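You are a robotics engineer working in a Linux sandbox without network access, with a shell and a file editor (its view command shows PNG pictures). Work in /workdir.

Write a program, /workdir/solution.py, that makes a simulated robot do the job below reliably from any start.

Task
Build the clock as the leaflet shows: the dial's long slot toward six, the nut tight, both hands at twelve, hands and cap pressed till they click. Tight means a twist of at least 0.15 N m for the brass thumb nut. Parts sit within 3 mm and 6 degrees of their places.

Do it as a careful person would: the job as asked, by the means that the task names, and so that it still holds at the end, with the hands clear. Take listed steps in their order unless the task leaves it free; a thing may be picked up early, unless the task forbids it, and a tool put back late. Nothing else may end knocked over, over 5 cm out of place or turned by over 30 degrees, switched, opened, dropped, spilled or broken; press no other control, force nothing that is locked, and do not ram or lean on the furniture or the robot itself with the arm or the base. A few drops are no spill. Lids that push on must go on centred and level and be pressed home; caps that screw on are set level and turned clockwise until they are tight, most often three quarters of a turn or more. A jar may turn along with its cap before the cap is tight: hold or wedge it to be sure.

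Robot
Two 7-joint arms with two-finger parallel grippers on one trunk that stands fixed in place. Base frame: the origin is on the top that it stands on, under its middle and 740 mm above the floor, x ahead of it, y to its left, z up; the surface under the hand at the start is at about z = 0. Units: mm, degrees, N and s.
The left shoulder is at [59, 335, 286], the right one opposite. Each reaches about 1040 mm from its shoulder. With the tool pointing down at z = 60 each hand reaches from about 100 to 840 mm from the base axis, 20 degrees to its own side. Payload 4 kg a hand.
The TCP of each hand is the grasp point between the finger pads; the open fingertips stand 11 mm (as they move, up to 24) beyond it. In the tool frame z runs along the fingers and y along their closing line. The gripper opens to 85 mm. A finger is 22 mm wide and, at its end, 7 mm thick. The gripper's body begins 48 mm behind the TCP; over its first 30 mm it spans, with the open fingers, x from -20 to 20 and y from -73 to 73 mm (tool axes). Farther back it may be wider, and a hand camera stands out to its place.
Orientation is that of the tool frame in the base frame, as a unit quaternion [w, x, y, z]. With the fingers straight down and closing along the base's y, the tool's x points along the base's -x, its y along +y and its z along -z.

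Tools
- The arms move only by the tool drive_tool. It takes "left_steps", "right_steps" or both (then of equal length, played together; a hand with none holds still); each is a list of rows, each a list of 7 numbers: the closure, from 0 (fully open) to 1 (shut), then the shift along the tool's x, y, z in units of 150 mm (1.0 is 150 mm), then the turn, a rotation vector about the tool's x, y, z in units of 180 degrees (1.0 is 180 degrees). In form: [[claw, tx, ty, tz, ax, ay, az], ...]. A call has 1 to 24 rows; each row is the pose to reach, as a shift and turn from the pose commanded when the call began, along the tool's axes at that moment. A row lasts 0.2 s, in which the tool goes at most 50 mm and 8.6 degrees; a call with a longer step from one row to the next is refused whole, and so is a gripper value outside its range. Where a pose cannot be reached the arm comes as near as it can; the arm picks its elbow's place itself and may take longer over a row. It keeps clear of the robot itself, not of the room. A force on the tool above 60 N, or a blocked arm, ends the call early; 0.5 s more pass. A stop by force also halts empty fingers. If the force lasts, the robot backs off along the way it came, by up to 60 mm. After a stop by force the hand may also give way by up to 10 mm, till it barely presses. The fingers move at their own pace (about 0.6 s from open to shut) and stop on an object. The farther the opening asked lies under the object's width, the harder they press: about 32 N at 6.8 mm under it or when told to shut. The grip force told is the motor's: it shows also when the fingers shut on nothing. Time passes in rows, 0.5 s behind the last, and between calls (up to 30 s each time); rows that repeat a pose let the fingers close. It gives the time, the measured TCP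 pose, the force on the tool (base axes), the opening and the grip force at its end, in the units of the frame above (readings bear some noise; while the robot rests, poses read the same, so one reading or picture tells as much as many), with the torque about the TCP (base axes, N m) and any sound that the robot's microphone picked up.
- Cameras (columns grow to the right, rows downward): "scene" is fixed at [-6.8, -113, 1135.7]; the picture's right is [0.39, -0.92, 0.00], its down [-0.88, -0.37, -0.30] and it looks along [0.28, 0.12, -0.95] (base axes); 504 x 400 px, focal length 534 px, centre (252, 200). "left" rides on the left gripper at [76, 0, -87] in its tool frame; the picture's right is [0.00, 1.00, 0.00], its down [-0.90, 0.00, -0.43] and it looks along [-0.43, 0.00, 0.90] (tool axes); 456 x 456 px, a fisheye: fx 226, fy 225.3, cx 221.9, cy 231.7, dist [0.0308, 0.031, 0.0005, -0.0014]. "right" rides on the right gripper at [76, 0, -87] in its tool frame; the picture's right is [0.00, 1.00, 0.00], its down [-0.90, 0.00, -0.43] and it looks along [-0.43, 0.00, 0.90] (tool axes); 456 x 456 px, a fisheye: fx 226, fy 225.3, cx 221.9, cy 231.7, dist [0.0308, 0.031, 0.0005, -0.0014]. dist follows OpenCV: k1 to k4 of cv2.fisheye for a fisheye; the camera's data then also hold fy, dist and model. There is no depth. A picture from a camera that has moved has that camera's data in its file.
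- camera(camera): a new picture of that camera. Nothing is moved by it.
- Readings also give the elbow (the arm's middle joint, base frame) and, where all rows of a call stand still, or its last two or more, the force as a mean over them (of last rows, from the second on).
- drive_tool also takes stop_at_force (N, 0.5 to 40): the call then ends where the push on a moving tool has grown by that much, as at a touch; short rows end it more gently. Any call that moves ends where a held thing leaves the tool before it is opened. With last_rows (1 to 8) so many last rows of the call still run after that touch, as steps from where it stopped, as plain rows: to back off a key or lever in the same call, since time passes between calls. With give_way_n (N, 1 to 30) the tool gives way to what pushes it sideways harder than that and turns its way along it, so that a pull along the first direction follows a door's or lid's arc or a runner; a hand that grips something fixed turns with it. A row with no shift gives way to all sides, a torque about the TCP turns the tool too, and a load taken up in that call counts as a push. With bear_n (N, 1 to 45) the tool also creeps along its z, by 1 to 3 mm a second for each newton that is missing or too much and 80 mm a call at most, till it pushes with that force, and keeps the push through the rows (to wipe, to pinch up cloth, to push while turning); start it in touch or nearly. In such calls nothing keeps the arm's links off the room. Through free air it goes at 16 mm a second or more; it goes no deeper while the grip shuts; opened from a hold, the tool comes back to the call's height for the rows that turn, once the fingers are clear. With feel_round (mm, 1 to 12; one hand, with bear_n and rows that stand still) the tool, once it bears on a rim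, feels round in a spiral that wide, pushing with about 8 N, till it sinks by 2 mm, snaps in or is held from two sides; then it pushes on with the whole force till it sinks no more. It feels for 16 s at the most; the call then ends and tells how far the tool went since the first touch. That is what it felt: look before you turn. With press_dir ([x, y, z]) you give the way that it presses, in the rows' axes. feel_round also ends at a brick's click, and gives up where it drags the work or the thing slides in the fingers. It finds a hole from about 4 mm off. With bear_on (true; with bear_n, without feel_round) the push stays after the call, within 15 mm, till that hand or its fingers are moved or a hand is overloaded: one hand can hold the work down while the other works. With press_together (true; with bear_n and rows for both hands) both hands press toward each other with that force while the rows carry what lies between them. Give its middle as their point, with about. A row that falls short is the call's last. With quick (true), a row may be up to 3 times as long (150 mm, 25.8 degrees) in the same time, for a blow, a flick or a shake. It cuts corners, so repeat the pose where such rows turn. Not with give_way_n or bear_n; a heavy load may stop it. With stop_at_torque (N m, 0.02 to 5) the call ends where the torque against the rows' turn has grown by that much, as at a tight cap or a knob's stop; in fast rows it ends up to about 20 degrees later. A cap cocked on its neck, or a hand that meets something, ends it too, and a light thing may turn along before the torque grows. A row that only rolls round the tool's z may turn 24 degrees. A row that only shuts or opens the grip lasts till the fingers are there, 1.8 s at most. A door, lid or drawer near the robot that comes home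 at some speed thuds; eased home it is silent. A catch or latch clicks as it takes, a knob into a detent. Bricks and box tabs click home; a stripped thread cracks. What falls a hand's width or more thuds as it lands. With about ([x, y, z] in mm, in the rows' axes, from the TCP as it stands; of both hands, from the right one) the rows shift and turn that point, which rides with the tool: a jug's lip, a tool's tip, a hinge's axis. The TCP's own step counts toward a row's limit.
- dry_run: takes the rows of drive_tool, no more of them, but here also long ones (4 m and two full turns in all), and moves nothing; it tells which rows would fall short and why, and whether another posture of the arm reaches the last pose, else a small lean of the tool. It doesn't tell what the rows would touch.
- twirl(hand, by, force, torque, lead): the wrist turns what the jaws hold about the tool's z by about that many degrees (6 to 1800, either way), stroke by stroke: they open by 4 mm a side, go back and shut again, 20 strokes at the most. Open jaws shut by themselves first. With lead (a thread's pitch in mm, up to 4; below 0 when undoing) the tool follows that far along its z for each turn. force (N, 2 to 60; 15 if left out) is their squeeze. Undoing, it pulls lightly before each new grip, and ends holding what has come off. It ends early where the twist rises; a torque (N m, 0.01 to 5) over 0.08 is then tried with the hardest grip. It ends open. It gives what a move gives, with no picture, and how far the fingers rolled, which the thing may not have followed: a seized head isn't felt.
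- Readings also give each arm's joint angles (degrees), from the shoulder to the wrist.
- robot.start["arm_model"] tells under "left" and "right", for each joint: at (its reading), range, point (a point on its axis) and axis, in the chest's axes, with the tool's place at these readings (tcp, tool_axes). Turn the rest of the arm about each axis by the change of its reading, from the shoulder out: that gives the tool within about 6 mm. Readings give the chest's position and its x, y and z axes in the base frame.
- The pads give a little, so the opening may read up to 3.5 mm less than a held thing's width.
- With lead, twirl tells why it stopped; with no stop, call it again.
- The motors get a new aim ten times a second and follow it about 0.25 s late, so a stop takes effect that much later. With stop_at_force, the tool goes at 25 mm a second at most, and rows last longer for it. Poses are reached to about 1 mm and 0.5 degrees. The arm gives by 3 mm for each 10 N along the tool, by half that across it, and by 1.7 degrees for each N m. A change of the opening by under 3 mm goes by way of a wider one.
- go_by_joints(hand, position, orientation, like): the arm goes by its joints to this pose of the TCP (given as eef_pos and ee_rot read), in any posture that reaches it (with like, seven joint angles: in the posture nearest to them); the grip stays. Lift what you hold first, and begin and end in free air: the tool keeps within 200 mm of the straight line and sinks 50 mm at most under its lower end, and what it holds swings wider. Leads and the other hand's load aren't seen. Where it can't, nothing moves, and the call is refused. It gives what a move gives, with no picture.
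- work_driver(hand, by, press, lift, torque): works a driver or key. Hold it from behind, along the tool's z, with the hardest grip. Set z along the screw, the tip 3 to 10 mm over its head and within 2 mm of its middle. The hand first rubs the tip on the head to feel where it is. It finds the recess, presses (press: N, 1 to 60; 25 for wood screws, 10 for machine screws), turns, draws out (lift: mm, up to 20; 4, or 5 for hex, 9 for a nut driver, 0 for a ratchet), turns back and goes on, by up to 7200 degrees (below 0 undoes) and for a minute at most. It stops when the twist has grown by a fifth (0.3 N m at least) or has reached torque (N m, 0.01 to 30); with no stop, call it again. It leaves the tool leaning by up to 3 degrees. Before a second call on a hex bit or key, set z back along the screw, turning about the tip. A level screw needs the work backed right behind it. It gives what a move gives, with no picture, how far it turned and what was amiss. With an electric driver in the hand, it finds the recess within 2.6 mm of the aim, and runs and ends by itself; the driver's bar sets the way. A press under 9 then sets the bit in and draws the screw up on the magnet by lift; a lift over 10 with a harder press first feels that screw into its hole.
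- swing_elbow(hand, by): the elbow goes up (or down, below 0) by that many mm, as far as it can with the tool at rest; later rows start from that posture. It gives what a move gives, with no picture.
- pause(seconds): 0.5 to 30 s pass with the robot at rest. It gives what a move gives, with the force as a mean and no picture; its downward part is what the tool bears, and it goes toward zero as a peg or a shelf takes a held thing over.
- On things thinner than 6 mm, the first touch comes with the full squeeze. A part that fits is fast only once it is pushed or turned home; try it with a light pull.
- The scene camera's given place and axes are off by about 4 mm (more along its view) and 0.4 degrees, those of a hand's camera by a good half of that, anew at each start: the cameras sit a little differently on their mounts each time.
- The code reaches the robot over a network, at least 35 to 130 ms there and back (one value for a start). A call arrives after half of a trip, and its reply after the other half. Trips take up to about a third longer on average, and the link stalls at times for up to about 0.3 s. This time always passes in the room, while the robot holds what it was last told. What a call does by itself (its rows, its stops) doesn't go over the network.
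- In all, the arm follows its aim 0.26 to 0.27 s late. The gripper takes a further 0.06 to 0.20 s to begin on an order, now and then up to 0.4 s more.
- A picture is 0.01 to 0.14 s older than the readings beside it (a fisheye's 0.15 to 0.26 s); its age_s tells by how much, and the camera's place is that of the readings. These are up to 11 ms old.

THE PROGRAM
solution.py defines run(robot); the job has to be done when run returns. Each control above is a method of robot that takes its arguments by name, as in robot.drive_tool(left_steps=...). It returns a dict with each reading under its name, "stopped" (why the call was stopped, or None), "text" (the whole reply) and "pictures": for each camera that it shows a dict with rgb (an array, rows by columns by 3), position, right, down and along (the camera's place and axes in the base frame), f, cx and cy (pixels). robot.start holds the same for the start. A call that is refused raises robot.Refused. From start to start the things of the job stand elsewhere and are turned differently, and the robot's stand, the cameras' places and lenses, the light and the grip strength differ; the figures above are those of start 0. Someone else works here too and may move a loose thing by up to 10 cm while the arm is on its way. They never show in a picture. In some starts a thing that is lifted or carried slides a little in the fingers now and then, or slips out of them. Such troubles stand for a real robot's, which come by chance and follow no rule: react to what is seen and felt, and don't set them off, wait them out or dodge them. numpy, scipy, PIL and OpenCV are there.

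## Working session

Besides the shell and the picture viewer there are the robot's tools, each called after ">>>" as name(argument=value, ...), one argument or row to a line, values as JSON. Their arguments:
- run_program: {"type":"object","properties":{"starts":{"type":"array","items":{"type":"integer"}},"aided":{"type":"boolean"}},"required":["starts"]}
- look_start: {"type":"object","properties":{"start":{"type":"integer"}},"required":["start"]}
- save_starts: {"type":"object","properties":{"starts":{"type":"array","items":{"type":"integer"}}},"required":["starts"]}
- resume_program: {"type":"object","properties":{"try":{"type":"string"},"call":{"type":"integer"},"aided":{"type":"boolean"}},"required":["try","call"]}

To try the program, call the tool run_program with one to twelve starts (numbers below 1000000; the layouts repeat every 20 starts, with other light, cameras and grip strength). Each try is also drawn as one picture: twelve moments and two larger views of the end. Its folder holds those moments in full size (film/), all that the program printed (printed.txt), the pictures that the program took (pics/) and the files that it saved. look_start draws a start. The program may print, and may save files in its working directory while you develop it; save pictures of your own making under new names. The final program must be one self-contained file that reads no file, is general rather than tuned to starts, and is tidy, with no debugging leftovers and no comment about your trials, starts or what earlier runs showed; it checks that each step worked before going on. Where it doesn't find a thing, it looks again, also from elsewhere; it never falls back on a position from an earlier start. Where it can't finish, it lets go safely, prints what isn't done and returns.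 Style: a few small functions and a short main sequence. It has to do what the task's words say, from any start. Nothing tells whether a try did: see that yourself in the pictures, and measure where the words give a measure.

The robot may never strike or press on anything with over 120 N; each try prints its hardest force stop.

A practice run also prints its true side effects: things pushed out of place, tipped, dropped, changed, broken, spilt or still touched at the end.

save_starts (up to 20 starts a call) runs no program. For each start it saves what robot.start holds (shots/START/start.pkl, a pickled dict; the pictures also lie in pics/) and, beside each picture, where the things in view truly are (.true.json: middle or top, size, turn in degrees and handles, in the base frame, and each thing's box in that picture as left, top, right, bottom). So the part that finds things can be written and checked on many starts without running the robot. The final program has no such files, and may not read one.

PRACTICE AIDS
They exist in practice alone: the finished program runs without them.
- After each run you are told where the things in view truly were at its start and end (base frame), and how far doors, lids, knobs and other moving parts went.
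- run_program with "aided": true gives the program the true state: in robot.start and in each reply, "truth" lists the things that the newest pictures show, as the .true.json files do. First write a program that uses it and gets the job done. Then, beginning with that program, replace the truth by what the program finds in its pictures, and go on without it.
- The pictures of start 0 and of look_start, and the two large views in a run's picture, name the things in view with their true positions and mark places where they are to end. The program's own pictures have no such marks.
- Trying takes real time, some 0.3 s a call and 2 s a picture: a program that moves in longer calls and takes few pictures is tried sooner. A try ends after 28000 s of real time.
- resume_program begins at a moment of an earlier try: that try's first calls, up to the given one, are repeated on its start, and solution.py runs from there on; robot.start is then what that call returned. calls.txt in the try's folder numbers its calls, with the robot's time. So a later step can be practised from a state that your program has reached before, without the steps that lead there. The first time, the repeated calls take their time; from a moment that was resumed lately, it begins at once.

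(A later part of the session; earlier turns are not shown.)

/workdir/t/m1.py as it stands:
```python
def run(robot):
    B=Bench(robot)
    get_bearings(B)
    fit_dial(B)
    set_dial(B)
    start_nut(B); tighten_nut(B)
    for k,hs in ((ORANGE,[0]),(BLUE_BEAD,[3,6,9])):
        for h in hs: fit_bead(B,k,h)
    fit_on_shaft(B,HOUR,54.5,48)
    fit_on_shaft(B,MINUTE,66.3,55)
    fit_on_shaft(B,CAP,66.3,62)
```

```bash
cd /workdir
cut -c1-210 runs/028_start1/printed.txt | head -64
```

```text
   cal right [-0.15, 0.5, -0.8, -0.16, -0.07, -0.0] [ 351.9 -130.6] -0.0 0.92 0.48
   cal left [0.69, -0.03, 0.17, -0.44, 0.15, 0.01] [ 351.3 -129.5] 0.3 0.73 0.39
   dial [ 397.4 -438.3   35.5] -1.8 0.78
   cradle [(105, 15), (285, 15)]
   held dial [-1.2 -0.3 -1.6] [-1.4  1.1 -0.4] 0.75
   back [ 351.5 -130.1] 0.1 0.85
   lower [0. 0.] -0.8 (array([-2.1,  2.1]), array([-2.5,  5.7, -0.4])) (array([ 1. , -2.4]), array([ 2.1, -5.8, -1.1])) 
   dial [ 350.7 -130.7   32.7] 1.6 0.87
   back [ 351.5 -129.9] -0.0 0.65
   spin -1.6 -0.11808208172470813 [-1.4  0.9  3.9]
   spun [-1.3  1.   3.5] [0.1 0.  0. ]
   dial [ 351.6 -130.3   34.1] 1.3 0.88
   back [ 351.9 -129.4] -0.1 0.81
   spin -1.4 -0.217475589005673 [0.  1.2 5. ]
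   spun [-0.5 -0.8  2.5] [0. 0. 0.]
   dial [ 350.6 -130.5   33.5] 1.0 0.86
   back [ 350.8 -129.7] -0.0 0.8
   saw nut right [ 367. -311.   10.] (array([ 368.6, -314.8,   12.5]), np.float64(0.0)) [(0.0, 0.89, 0.85)]
   pick right lean 0.0 yaw -60.0 cost 0.0
   back [ 352.2 -129.5] -0.1 1.0
   held nut [ 0.  -0.2 -0. ] [-0.  -0.2  0. ] 0.84
   lower [0. 0.] 0.5 (array([-0.7, -0.3]), array([ 1.4, -0.3, -1.9])) 
   twirl [ 350.4 -129.1   70.4] None 
   back [ 352.  -129.5] 0.1 0.87
   on shaft nut [ 0.   0.1 44.3] -0.0 0.87 0.65
   back [ 351.9 -129.5] 0.0 0.92
   on shaft nut [ 0.  -0.2 44.5] 0.0 0.91 0.74
   twirl [ 351.2 -129.1   70. ] None 
   twirl [ 350.4 -129.3   68.5] None 
   twirl [ 350.5 -129.7   67.4] None 
   twirl [ 350.9 -129.9   66.9] None 
   twirl [ 350.9 -130.2   66.3] None 
   twirl [ 351.2 -130.3   66.3] the twist at the wrist rose to the torque asked for 
   back [ 351.7 -130.6] -1.2 0.88
   on shaft nut [ 0.  0. 38.] -0.0 0.92 0.58
   saw orange bead left [281. 269.  10.] (array([280.3, 268.2,   1.4]), np.float64(0.0)) [(0.0, 0.85, 0.81), (175.0, 0.91, 0.78), (15.0, 0.67, 0.77), (10.0, 0.75, 0.76)]
   pick right lean 12.0 yaw -90.0 cost 6.6
   back [ 351.3 -131.5] -1.2 0.89
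   held orange bead [-0.6 -0.6 -0.3] [ 0.  -0.4  0. ] 0.8
   lower [0. 0.] -0.8 (array([-0.4, -0.2]), array([-0.9, -1.1, -0.5])) 
   back [ 351.7 -131.3] -1.2 0.89
   socket 0 [0. 0.] 0.85
   saw blue bead right [290.  22.  10.] (array([290.5,  21.9,   0.5]), np.float64(0.0)) [(0.0, 0.96, 0.81)]
   pick right lean 0.0 yaw -0.0 cost 1.1
   back [ 351.2 -130.8] -1.2 0.87
   held blue bead [1. 1. 0.] [-0.  -0.2  0. ] 0.94
   lower [0. 0.] 0.4 (array([0.1, 0.1]), array([ 0.7, -0.6, -0.5])) 
   back [ 350.8 -130.8] -1.2 0.8
   socket 3 [ 0. -1.] 0.67
   saw blue bead left [332. 310.  10.] (array([332.6, 310.1,  -0.6]), np.float64(0.0)) [(0.0, 0.83, 0.77), (30.0, 0.65, 0.77), (175.0, 0.86, 0.75), (54.0, 0.57, 0.74)]
   pick left lean 0.0 yaw 15.0 cost 0.0
   back [ 351.7 -131.1] -1.3 0.66
   held blue bead [ 1.4 -0.6  0. ] [0.  0.1 0. ] 1.0
   lower [0. 0.] -0.6 (array([ 0.2, -0.3]), array([0.3, 0.8, 0.1])) 
   back [ 351.2 -131. ] -1.2 0.91
   socket 6 [ 2. -1.] 0.69
   saw blue bead left [494. 127.  10.] (array([493. , 127.7,  -1.7]), np.float64(0.0)) [(0.0, 0.84, 0.69), (20.0, 0.62, 0.72), (179.0, 0.86, 0.68), (52.0, 0.63, 0.68)]
   pick left lean 0.0 yaw 0.0 cost 3.5
   back [ 351.2 -131.1] -1.1 0.7
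   held blue bead [ 0.3 -0.3  0. ] [-0.  -0.7 -0. ] 1.0
   lower [0. 0.] -0.3 (array([0.3, 0.3]), array([-2. ,  1.5,  2.2])) 
   back [ 349.8 -130.9] -1.2 0.74
   socket 9 [1. 1.] 0.72
   saw hour hand right [ 228. -596.   10.] (array([ 213. , -607.5,   -0.5]), np.float64(0.0)) [(0.0, 0.92, 0.65)]
```

View /workdir/runs/028_start1/film.png

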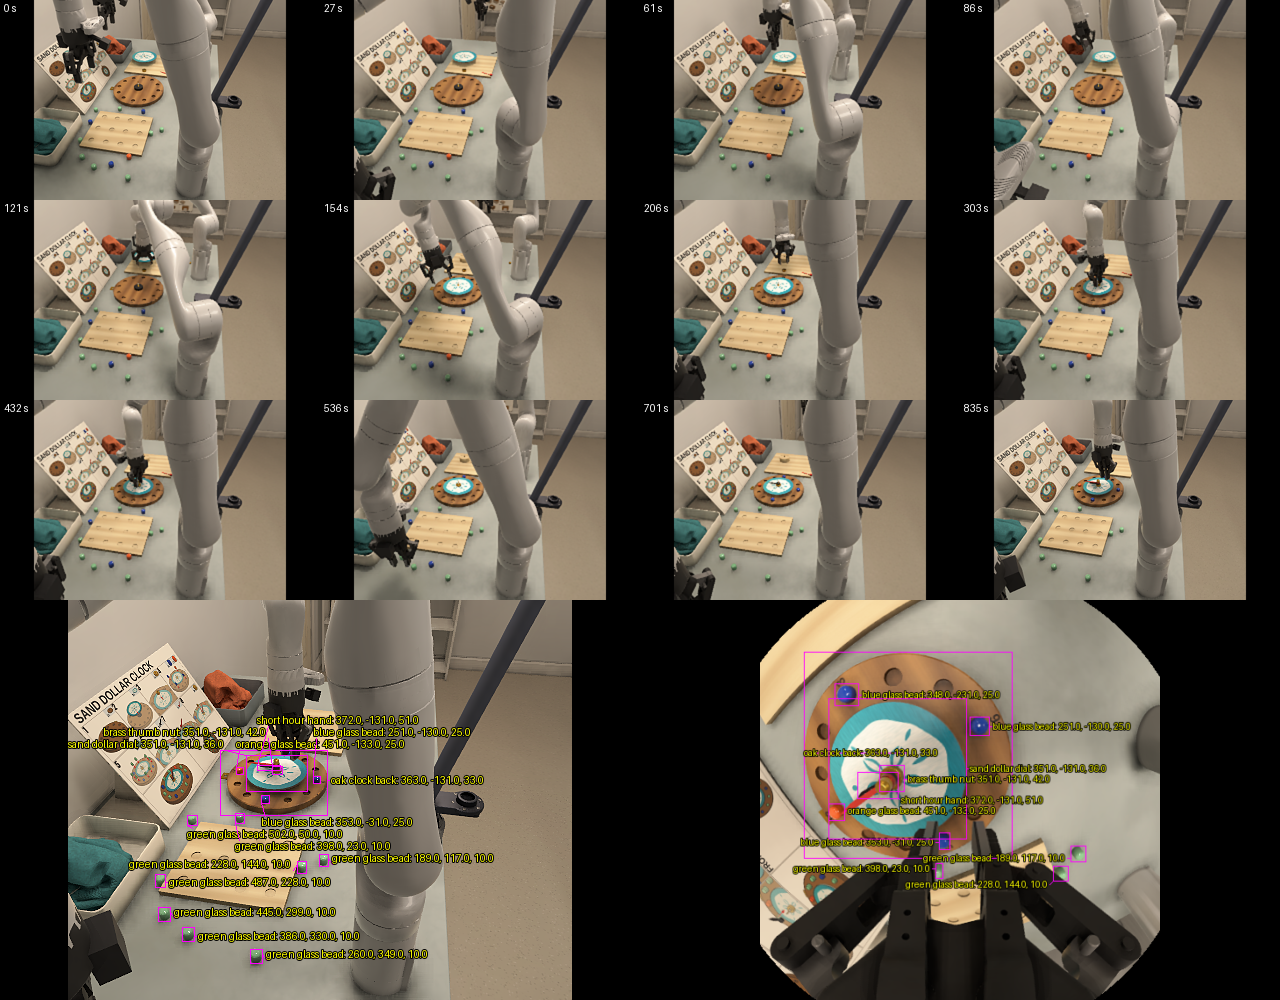

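```bash
cd /workdir && wc -l src/*.py && cat build.py ed.py t/h.py t/m1.py
```

```text
  165 src/a_geo.py
  158 src/b_arm.py
  169 src/c_plan.py
  108 src/d_see.py
  196 src/e_parts.py
  124 src/f_back.py
  186 src/g_bench.py
  201 src/h_handle.py
  165 src/i_steps.py
  119 src/j_main.py
 1591 total
import sys,glob
src=''.join(open(f).read() for f in sorted(glob.glob('src/*.py')))
open('lib.py','w').write(src)
for f in sys.argv[1:]: src+='\n\n'+open(f).read()
open('solution.py','w').write(src)
import glob
def rep(a,b,f=None,count=1):
    hits=[g for g in ([f] if f else sorted(glob.glob('src/*.py'))) if a in open(g).read()]
    assert len(hits)==1,(len(hits),a[:70])
    s=open(hits[0]).read(); assert count!=1 or s.count(a)==1,(s.count(a),a[:70]); open(hits[0],'w').write(s.replace(a,b))
def fun(name,new):
    """replace a top-level def/class"""
    import re
    for g in sorted(glob.glob('src/*.py')):
        s=open(g).read(); m=re.search(r'^(@dataclass[^\n]*\n)?(def|class) '+name+r'\b.*?(?=^\n\n\S|\Z)',s,re.S|re.M)
        if m: open(g,'w').write(s[:m.start()]+(new.strip('\n')+'\n' if new else '')+s[m.end()+(0 if new else 2):]); return
    raise KeyError(name)
np.set_printoptions(precision=1,suppress=True,linewidth=160)
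def say(tag,*arms):
    r=arms[0].shared['reply']
    print(tag,r['stopped'] or '',*[f"{a.tool[:3,3].round(1)} F{a.read('contact_force')} w{a.width}" for a in arms])
def setup(robot):
    sh={'reply':robot.start}; A=Arm(robot,'left',sh),Arm(robot,'right',sh)
    for a in A: a.claw=float(np.clip(1-a.width/85,0,1))
    return A
def text(a): print('   TEXT',' | '.join(l for l in a.shared['reply']['text'].splitlines() if not l.startswith(('left_','right_','chest','time'))))
def tr(a,key): print([(t['name'],t['centre'],t['yaw'],t['tilt']) for t in a.shared['reply'].get('truth',[]) if key in t['name']])
def mounts0(L,R):
    L.mount[:]=[-0.79, -0.75, 1.04, -0.33, 0.59, 0.03]; R.mount[:]=[1.32, 1.56, 2.49, -0.34, -0.02, 0.01]
def run(robot):
    B=Bench(robot)
    get_bearings(B)
    fit_dial(B)
    set_dial(B)
    start_nut(B); tighten_nut(B)
    for k,hs in ((ORANGE,[0]),(BLUE_BEAD,[3,6,9])):
        for h in hs: fit_bead(B,k,h)
    fit_on_shaft(B,HOUR,54.5,48)
    fit_on_shaft(B,MINUTE,66.3,55)
    fit_on_shaft(B,CAP,66.3,62)
```

```bash
cd /workdir && cat src/a_geo.py src/b_arm.py src/c_plan.py
```

```text
"""Builds the sand dollar clock: dial, nut, twelve beads, hour hand, minute hand, cap.

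Lengths are in mm, angles in degrees, forces in N.  A pose is a 4 x 4 matrix in the base frame.
"""
import itertools
from dataclasses import dataclass
from functools import cached_property

import cv2
import numpy as np
from scipy import ndimage
from scipy.optimize import least_squares
from scipy.spatial.transform import Rotation

X, Y, Z = np.eye(3)


class Trouble(Exception):
    """A step did not work."""


# ---------------------------------------------------------------- geometry

def norm(v):
    return np.linalg.norm(v, axis=-1)


def unit(v):
    return v / np.maximum(norm(v), 1e-9)[..., None]


def wrap(angle, period=360):
    return (angle + period / 2) % period - period / 2


def heading(angle):
    """Level unit vectors at these angles from the x axis."""
    a = np.radians(angle)
    return np.stack([np.cos(a), np.sin(a), np.zeros_like(a)], -1)


def bearing(v):
    return np.degrees(np.arctan2(v[..., 1], v[..., 0]))


def angle_between(a, b):
    return np.degrees(np.arccos(np.clip(np.sum(unit(a) * unit(b), -1), -1, 1)))


def pose(shift=(0, 0, 0), turn=(0, 0, 0)):
    """The pose with this origin and this rotation vector."""
    m = np.eye(4)
    m[:3, :3] = Rotation.from_rotvec(np.array(turn, float), degrees=True).as_matrix()
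    m[:3, 3] = shift
    return m


def turn_of(m):
    return Rotation.from_matrix(m[..., :3, :3]).as_rotvec(degrees=True)


def inverse(m):
    return np.linalg.inv(m)


def apply(m, points):
    return points @ np.swapaxes(m[..., :3, :3], -1, -2) + (m[..., None, :3, 3] if m.ndim > 2 else m[:3, 3])


def shifted(m, by):
    m = m.copy()
    m[..., :3, 3] += by
    return m


def pointing(yaw, lean=0.0, toward=0.0):
    """A tool that points down, its camera facing along yaw, its wrist leaning toward a bearing."""
    return pose(turn=lean * heading(toward + 90)) @ pose(turn=yaw * Z) @ pose(turn=180 * Y)


def aimed(attitude, target, at=(0, 0, 0)):
    """The tool pose with this attitude that has the target at the point `at` of the tool frame."""
    m = attitude.copy()
    m[..., :3, 3] = target - attitude[..., :3, :3] @ np.array(at, float)
    return m


def circle(radius, z=0.0, count=24):
    return radius * heading(np.arange(count) * 360 / count) + z * Z


def grid(*axes):
    return np.stack(np.meshgrid(*axes, indexing='ij'), -1).reshape(-1, len(axes)).astype(float)


# ---------------------------------------------------------------- pictures

class View:
    """A hand camera's picture.  `mount` is that camera's correction, shared by all its pictures."""

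    def __init__(self, picture, mount, tool, width):
        self.rgb = np.asarray(picture['rgb'], np.float32)
        self.given = pose(picture['position'])
        self.given[:3, :3] = np.array([picture['right'], picture['down'], picture['along']]).T
        self.focal = np.array([picture['f'], picture['fy']])
        self.centre = np.array([picture['cx'], picture['cy']])
        self.dist = np.array(picture['dist'])
        self.mount, self.tool, self.width = mount, tool, width

    @property
    def frame(self):
        return self.given @ pose(self.mount[:3], self.mount[3:])

    @property
    def origin(self):
        return self.frame[:3, 3]

    def stretch(self, theta):
        return 1 + np.polyval([*self.dist[::-1], 0], theta ** 2)

    def project(self, points):
        frame = self.frame
        v = (points - frame[:3, 3]) @ frame[:3, :3]
        off = np.maximum(norm(v[..., :2]), 1e-9)
        theta = np.arctan2(off, v[..., 2])
        return self.centre + self.focal * v[..., :2] * (theta * self.stretch(theta) / off)[..., None]

    def rays(self, pixels):
        v = (pixels - self.centre) / self.focal
        theta = norm(v)
        for _ in range(10):
            theta = norm(v) / self.stretch(theta)
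        return np.concatenate([unit(v) * np.sin(theta)[..., None], np.cos(theta)[..., None]], -1) @ self.frame[:3, :3].T

    def shows(self, pixels):
        """Which of these pixels lie in the picture and are not taken up by the hand itself."""
        column, row = np.moveaxis(np.round(pixels).astype(int), -1, 0)
        height, width = self.free.shape
        return self.free[np.clip(row, 0, height - 1), np.clip(column, 0, width - 1)] > 0

    @cached_property
    def free(self):
        free = np.zeros(self.rgb.shape[:2], np.uint8)
        cv2.circle(free, tuple(int(c) for c in self.centre), 250, 1, -1)
        free[:3] = free[-3:] = free[:, :3] = free[:, -3:] = 0
        for block in hand_blocks(self.width):
            self.blank(free, apply(self.tool, block))
        return free

    def blank(self, mask, points):
        """Clears the part of a mask that a convex body takes up."""
        cv2.fillConvexPoly(mask, cv2.convexHull(self.project(points).round().astype(np.int32)), 0)

    def hit(self, pixels, z):
        """Where these pixels' rays meet the level plane at height z."""
        rays, origin = self.rays(pixels), self.origin
        return origin + rays * ((z - origin[2]) / np.minimum(rays[..., 2], -1e-3))[..., None]


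def sample(image, pixels):
    """The image's values between its pixels."""
    flat = pixels.reshape(-1, 2).astype(np.float32)
    padded = np.resize(flat, (-(-len(flat) // 1024), 1024, 2))
    values = cv2.remap(image.astype(np.float32), padded, None, cv2.INTER_CUBIC, borderMode=cv2.BORDER_REPLICATE)
    return values.reshape(-1, *image.shape[2:])[:len(flat)].reshape(pixels.shape[:-1] + image.shape[2:])


# ---------------------------------------------------------------- the arms

UPPER_ARM, FOREARM, WRIST_TO_TCP = 420.8, 314.3, 309.5
CAMERA = np.array([76.0, 0.0, -87.0])
SWIVELS = np.arange(-75, 76, 12.5)


def tip_reach(width):
    """How far the fingertips stand beyond the TCP at this opening."""
    return np.sqrt(57.15 ** 2 - (width / 2 - 6) ** 2) - 32.85


def hand_blocks(width):
    """Corners, in the tool frame, of blocks that cover what the hand's camera sees of the hand."""
    tip, gap = tip_reach(width), width / 2
    half = [grid([-12, 12], [gap - 1, gap + 11], [tip + 1, tip - 38]),
            np.vstack([grid([-15, 15], [gap - 1, gap + 23], [tip - 39]), grid([-21, 21], [0, gap + 36], [tip - 85])]),
            grid([-21, 21], [30, 78], [-45, -90]), grid([-21, 40], [0, 50], [-66, -95])]
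    return half + [block * [1, -1, 1] for block in half]


def zyz(m):
    """The Euler angles of rotation matrices."""
    return np.degrees(np.stack([np.arctan2(m[..., 1, 2], m[..., 0, 2]), np.arccos(np.clip(m[..., 2, 2], -1, 1)),
                                np.arctan2(m[..., 2, 1], -m[..., 2, 0])], -1))


class Arm:
    """One arm with its gripper and camera.  `shared` holds the robot's latest reply."""

    def __init__(self, robot, name, shared):
        self.robot, self.name, self.shared = robot, name, shared
        model = robot.start['arm_model'][name]
        self.side = 1 if name == 'left' else -1
        self.limit = np.array(model['range'])
        self.shoulder = np.array(robot.start['chest position']) + [*model['point'][0][:2], 0]
        self.signs = np.array([-1, 1, 1, 1, 1, 1, 1]) * np.where(np.arange(7) % 2, 1, self.side)
        self.mount = np.zeros(6)
        self.claw = 0.0
        self.aim = self.tool

    def read(self, key):
        return np.array(self.shared['reply'][f'{self.name}_{key}'], float)

    @property
    def tool(self):
        m = pose(self.read('eef_pos'))
        m[:3, :3] = Rotation.from_quat(np.roll(self.read('ee_rot'), -1)).as_matrix()
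        return m

    @property
    def width(self):
        return float(self.read('gripper_width'))

    def call(self, control, **arguments):
        self.shared['reply'] = getattr(self.robot, control)(**arguments)
        return self.shared['reply']

    def postures(self, tools):
        """Joint angles (poses, postures, 7) for tool poses, and each posture's room to its limits."""
        wrist = (tools[:, :3, 3] - WRIST_TO_TCP * tools[:, :3, 2] - self.shoulder)[:, None]
        span = np.clip(norm(wrist), 150, 734)[..., None]
        along = (UPPER_ARM ** 2 - FOREARM ** 2 + span ** 2) / (2 * span)
        side = unit(np.cross(Z, wrist))
        swing = heading(SWIVELS)
        outward = swing[:, :1] * np.cross(unit(wrist), side) + swing[:, 1:2] * side
        elbow = along * unit(wrist) + np.sqrt(np.maximum(UPPER_ARM ** 2 - along ** 2, 1)) * outward
        upper, fore = unit(elbow), unit(wrist - elbow)
        hinge = unit(np.cross(upper, fore))
        first = zyz(np.stack([np.cross(hinge, upper), hinge, upper], -1))
        last = zyz(np.stack([np.cross(hinge, fore), hinge, fore], -2) @ (tools[:, None, :3, :3] * [-1, -1, 1]))
        q = np.concatenate([first, angle_between(upper, fore)[..., None], last], -1) * self.signs
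        room = np.minimum(q - self.limit[:, 0], self.limit[:, 1] - q)
        room[..., 3] = np.minimum(room[..., 3] * 2, q[..., 3] - 18)
        return q, np.minimum(room.min(-1), elbow[..., 2] / 4)

    def tools_at(self, joints):
        """The tool poses at these joint angles."""
        m = np.tile(pose(self.shoulder), (len(joints), 1, 1))
        for i, length in enumerate([0, UPPER_ARM, 0, FOREARM, 0, WRIST_TO_TCP, 0]):
            turn = np.outer(joints[:, i] * self.signs[i], Y if i % 2 else Z)
            m[:, :3, :3] = m[:, :3, :3] @ Rotation.from_rotvec(turn, degrees=True).as_matrix()
            m[:, :3, 3] += length * m[:, :3, 2]
        return m @ pose(turn=180 * Z)

    def rows(self, goal, pace=40.0, count=1):
        """Rows of drive_tool along the straight line to a pose, at most `pace` long each."""
        change = inverse(self.aim) @ goal
        shift, turn = change[:3, 3], turn_of(change)
        count = int(np.ceil(max(count, norm(shift) / pace, norm(turn) / 7)))
        return [[self.claw, *(shift * k / count / 150), *(turn * k / count / 180)] for k in range(1, count + 1)]

    def drive(self, rows, **options):
        return drive({self: rows}, **options)

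    def line(self, goal, pace=40.0, **options):
        """Moves straight to a pose; tells whether something stopped the hand."""
        return move({self: goal}, pace, **options)

    def miss(self, goal):
        """How far the tool is from a pose; a degree counts as a mm."""
        change = inverse(self.tool) @ goal
        return max(norm(change[:3, 3]), norm(turn_of(change)))

    def settle(self, goal, within=0.25):
        """Moves to a nearby pose and trims away what the readings show to be left."""
        for _ in range(4):
            if self.miss(goal) < within or self.line(goal):
                break

    def open(self, width):
        self.claw = float(np.clip(1 - width / 85, 0, 1))
        self.drive([[self.claw, 0, 0, 0, 0, 0, 0]])

    def roll(self, by, rise=0.0):
        """Turns the tool about its own axis, after drawing it back along that axis."""
        if rise:
            self.line(self.aim @ pose(-rise * Z))
        count = int(abs(by) // 23) + 1
        self.drive([[self.claw, 0, 0, 0, 0, 0, by * k / count / 180] for k in range(1, count + 1)])

    def look(self):
        return View(self.robot.camera(camera=self.name)['pictures'][self.name], self.mount, self.tool, self.width)

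    def swing(self, goal, joints):
        quaternion = np.roll(Rotation.from_matrix(goal[:3, :3]).as_quat(), 1)
        self.call('go_by_joints', hand=self.name, position=goal[:3, 3].tolist(),
                  orientation=quaternion.tolist(), like=joints.tolist())
        self.aim = goal if self.miss(goal) < 2.5 else self.tool


def drive(rows, **options):
    """Plays rows for one hand or both, and keeps track of the poses that are then commanded."""
    steps = {f'{arm.name}_steps': np.array(rows[arm], float).tolist() for arm in rows}
    reply = next(iter(rows)).call('drive_tool', **steps, **options)
    for arm in rows:
        path = np.vstack([np.zeros(6), np.array(rows[arm])[:, 1:]]) * np.repeat([150, 180], 3)
        if reply['stopped']:
            path = ndimage.zoom(path, (20, 1), order=1)
            change = inverse(arm.aim) @ arm.tool
            path = path[:norm(path - [*change[:3, 3], *turn_of(change)]).argmin() + 1]
        arm.aim = arm.aim @ pose(path[-1, :3], path[-1, 3:])
        astray = arm.miss(arm.aim) > 4 + norm(arm.read('contact_force')) / 2
        if astray or 'now the measured one' in str(reply['stopped']) or 'bear_n' in options:
            arm.aim = arm.tool
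    return reply


def move(goals, pace=40.0, **options):
    """Moves hands straight to their poses, in step; tells whether something stopped them."""
    for _ in range(4):
        count = max(len(arm.rows(goals[arm], pace)) for arm in goals)
        stopped = drive({arm: arm.rows(goals[arm], pace, count)[:24] for arm in goals}, **options)['stopped']
        if stopped or count <= 24:
            break
    return bool(stopped)


# ---------------------------------------------------------------- keeping clear

def solid(centre, top, half=(0, 0), radius=0.0, yaw=0.0):
    """An upright prism on the table: a rectangle with these half sizes, grown by a radius."""
    return [centre[0], centre[1], half[0], half[1], radius, yaw, top]


ROBOT_SOLIDS = [solid((0, 0), 55, radius=54), solid((-20, 0), 110, (92, 20), 14), solid((-60, 0), 700, (60, 0), 28),
                solid((50, 330), 340, (10, 0), 56), solid((50, -330), 340, (10, 0), 56)]


def distance_to(solids, points):
    """Each point's distance to the nearest solid; below zero inside."""
    nearest = np.full(points.shape[:-1], np.inf)
    for x, y, half_x, half_y, radius, yaw, top in solids:
        c, s, _ = heading(yaw)
        dx, dy = points[..., 0] - x, points[..., 1] - y
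        u, v = np.abs(c * dx + s * dy) - half_x, np.abs(c * dy - s * dx) - half_y
        aside = np.hypot(np.maximum(u, 0), np.maximum(v, 0)) + np.minimum(np.maximum(u, v), 0) - radius
        above = points[..., 2] - top
        outside = np.hypot(np.maximum(aside, 0), np.maximum(above, 0))
        nearest = np.minimum(nearest, outside + np.minimum(np.maximum(aside, above), 0))
    return nearest


def hand_spheres(width):
    """Spheres (x, y, z, radius) in the tool frame that outline fingers, linkage, camera and wrist."""
    tip, gap = tip_reach(width), width / 2
    half = np.vstack([grid([-11, 0, 11], [gap, gap + 7], [tip], [0]),
                      grid([-10, 10], [gap + 1, gap + 7], [tip - 11, tip - 24], [1.5]),
                      grid([-7, 7], [gap + 8], [tip - 43], [10]),
                      grid([-7, 7], [gap + 20], [tip - 60], [13]),
                      grid([0], [44 + gap / 4], [-58, -80], [22]),
                      grid([62], [28], [-160], [28])])
    return np.vstack([half, half * [1, -1, 1, 1], grid([0], [0], [-90, -130, -180, -240, -310], [48]),
                      [[*CAMERA, 14], [84, 0, -103, 26], [50, 0, -120, 25]]])


def clearance(tools, width, solids, floor=25.0):
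    """How far the hand stays from the solids that rise over a floor; below zero where it meets that floor."""
    spheres = hand_spheres(width).astype(np.float32)
    centres = apply(tools.astype(np.float32), spheres[:, :3])
    room = (distance_to([s for s in solids if s[-1] > floor + 0.5], centres) - spheres[:, 3]).min(-1)
    return np.where((centres[..., 2] - spheres[:, 3]).min(-1) > floor + 0.3, room, -1)


def crowding(tools, width, solids, floor):
    """The cost of the lack of room about these poses."""
    room = clearance(tools, width, solids, floor)
    return np.where(room > 0.3, np.maximum(10 - room, 0) / 2, np.inf)


def lean_of(tools):
    return angle_between(tools[..., :3, 2], -Z)


def posture_costs(arm, routes, travel=1 / 40):
    """Joint angles at the start of each route (a few poses linked by straight lines) and their cost."""
    count, length = routes.shape[:2]
    joints, room = arm.postures(routes.reshape(-1, 4, 4))
    joints, room = joints.reshape(count, length, -1, 7), room.reshape(count, length, -1).min(1)
    jump = np.abs(joints - joints[:, :1]).max((1, 3))
    cost = (np.maximum(28 - room, 0) / 5 + np.abs(SWIVELS) / 40 + np.maximum(jump - 30, 0) / 15
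            + np.maximum(15 - np.abs(joints[..., 5]).min(1), 0) / 5
            + np.abs(joints[:, 0] - arm.read('joint angles')).max(-1) * travel)
    return joints[:, 0], np.where((room > 7) & (jump < 90), cost, np.inf)


def from_above(tools, height=45):
    """Routes that come straight down to these poses."""
    return np.stack([shifted(tools, height * Z), tools], -3)


def effort(arm, routes):
    return posture_costs(arm, routes.reshape(-1, *routes.shape[-3:]), 0)[1].min(1).reshape(routes.shape[:-3])


def swing_to(arm, goal, joints, solids):
    """Takes the hand to a pose, over the top if the direct way is not clear; tells whether it got there."""
    here, now = arm.tool, arm.read('joint angles')
    steps = np.linspace(0, 1, 25)
    change = inverse(here) @ goal
    straight = np.array([here @ pose(change[:3, 3] * t, turn_of(change) * t) for t in steps])
    wanted = min(clearance(np.array([here, goal]), arm.width, solids).min() - 1, 25)
    if np.abs(joints - now).max() < 35 and clearance(straight, arm.width, solids).min() > wanted:
        arm.line(goal)
        return arm.miss(goal) < 5
    for height in (115, 150, 200, 260):
        start, end = (shifted(m, max(height - m[2, 3], 0) * Z) for m in (here, goal))
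        options, room = arm.postures(np.array([start, end]))
        ends = [options[i, np.abs(options[i] - q).sum(-1).argmin()] for i, q in enumerate((now, joints))]
        way = arm.tools_at(ends[0] + np.outer(steps, ends[1] - ends[0]))
        if clearance(way, arm.width, solids).min() > min(wanted, 20) and way[:, 2, 3].min() > 100:
            break
    if start[2, 3] > here[2, 3] + 3:
        arm.line(start)
    for legs in (1, 3):
        try:
            for q in np.linspace(arm.read('joint angles'), ends[1], legs + 1)[1:-1]:
                arm.swing(arm.tools_at(q[None])[0], q)
            arm.swing(end, ends[1])
            break
        except arm.robot.Refused as why:
            print("REFUSED", legs, why, now.round(), ends[1].round())  # DEBUG
            continue
    if arm.miss(end) < 5 and end[2, 3] > goal[2, 3] + 1:
        arm.line(goal)
    return arm.miss(goal) < 5


def go(arm, routes, costs, solids):
    """Takes the hand to the start of the cheapest route that it can follow; returns that route's index."""
    routes = np.array(routes)
    routes = routes[:, None] if routes.ndim == 3 else routes
    costs = np.array(np.broadcast_to(costs, len(routes)), float)
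    for _ in range(5):
        usable = np.flatnonzero(np.isfinite(costs))
        if not len(usable):
            break
        joints, effort = posture_costs(arm, routes[usable])
        total = effort + costs[usable, None]
        i, j = np.unravel_index(total.argmin(), total.shape)
        if not np.isfinite(total[i, j]):
            break
        chosen = usable[i]
        if swing_to(arm, routes[chosen, 0], joints[i, j], solids):
            return chosen
        costs += 8 * np.exp(-norm(turn_of(inverse(routes[chosen, 0]) @ routes[:, 0])) / 40)
    raise Trouble(f'the {arm.name} hand cannot get there')


LEANS = [(0, 0)] + list(itertools.product((12, 24, 36, 48), range(0, 360, 30)))
ATTITUDES = np.array([pointing(yaw, *lean) for yaw in range(0, 360, 20) for lean in LEANS])


CLOSE = grid([60, 15], [-65, 65], [60, 100])


def look_at(arm, target, solids, places=CLOSE, others=()):
    """A picture with the target at one of these places of the tool frame, from another side than the others."""
    tools = np.concatenate([aimed(ATTITUDES, target, at) for at in places])
    sights = apply(tools, CAMERA[None])[:, 0] - target
    costs = lean_of(tools) / 5 + norm(sights) / 15
    for view in others:
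        costs += np.maximum(50 - angle_between(sights, view.origin - target), 0) / 3
    go(arm, tools, np.where(clearance(tools, arm.width, solids) > 10, costs, np.inf), solids)
    return arm.look()


def park(arm, solids):
    """Takes a hand out of the other one's way."""
    spot = np.array([300, 600 * arm.side, 270])
    if norm(arm.tool[:3, 3] - spot) > 40:
        tools = aimed(ATTITUDES, spot)
        go(arm, tools, lean_of(tools) / 3, solids)


def look_around(arm, target, solids):
    """Six pictures from above a point, between which the wrist turns through nearly a full circle."""
    tools = aimed(ATTITUDES, target, (0, 0, 125))
    go(arm, tools, np.where(clearance(tools, arm.width, solids) > 12, lean_of(tools) / 3, np.inf), solids)
    views = []
    way = 1 if arm.read('joint angles')[6] < 0 else -1
    for k, joint in enumerate(way * np.linspace(-150, 150, 6)):
        arm.roll((joint - arm.read('joint angles')[6]) * arm.side, -30 * (k == 3))
        views.append(arm.look())
    return views
```

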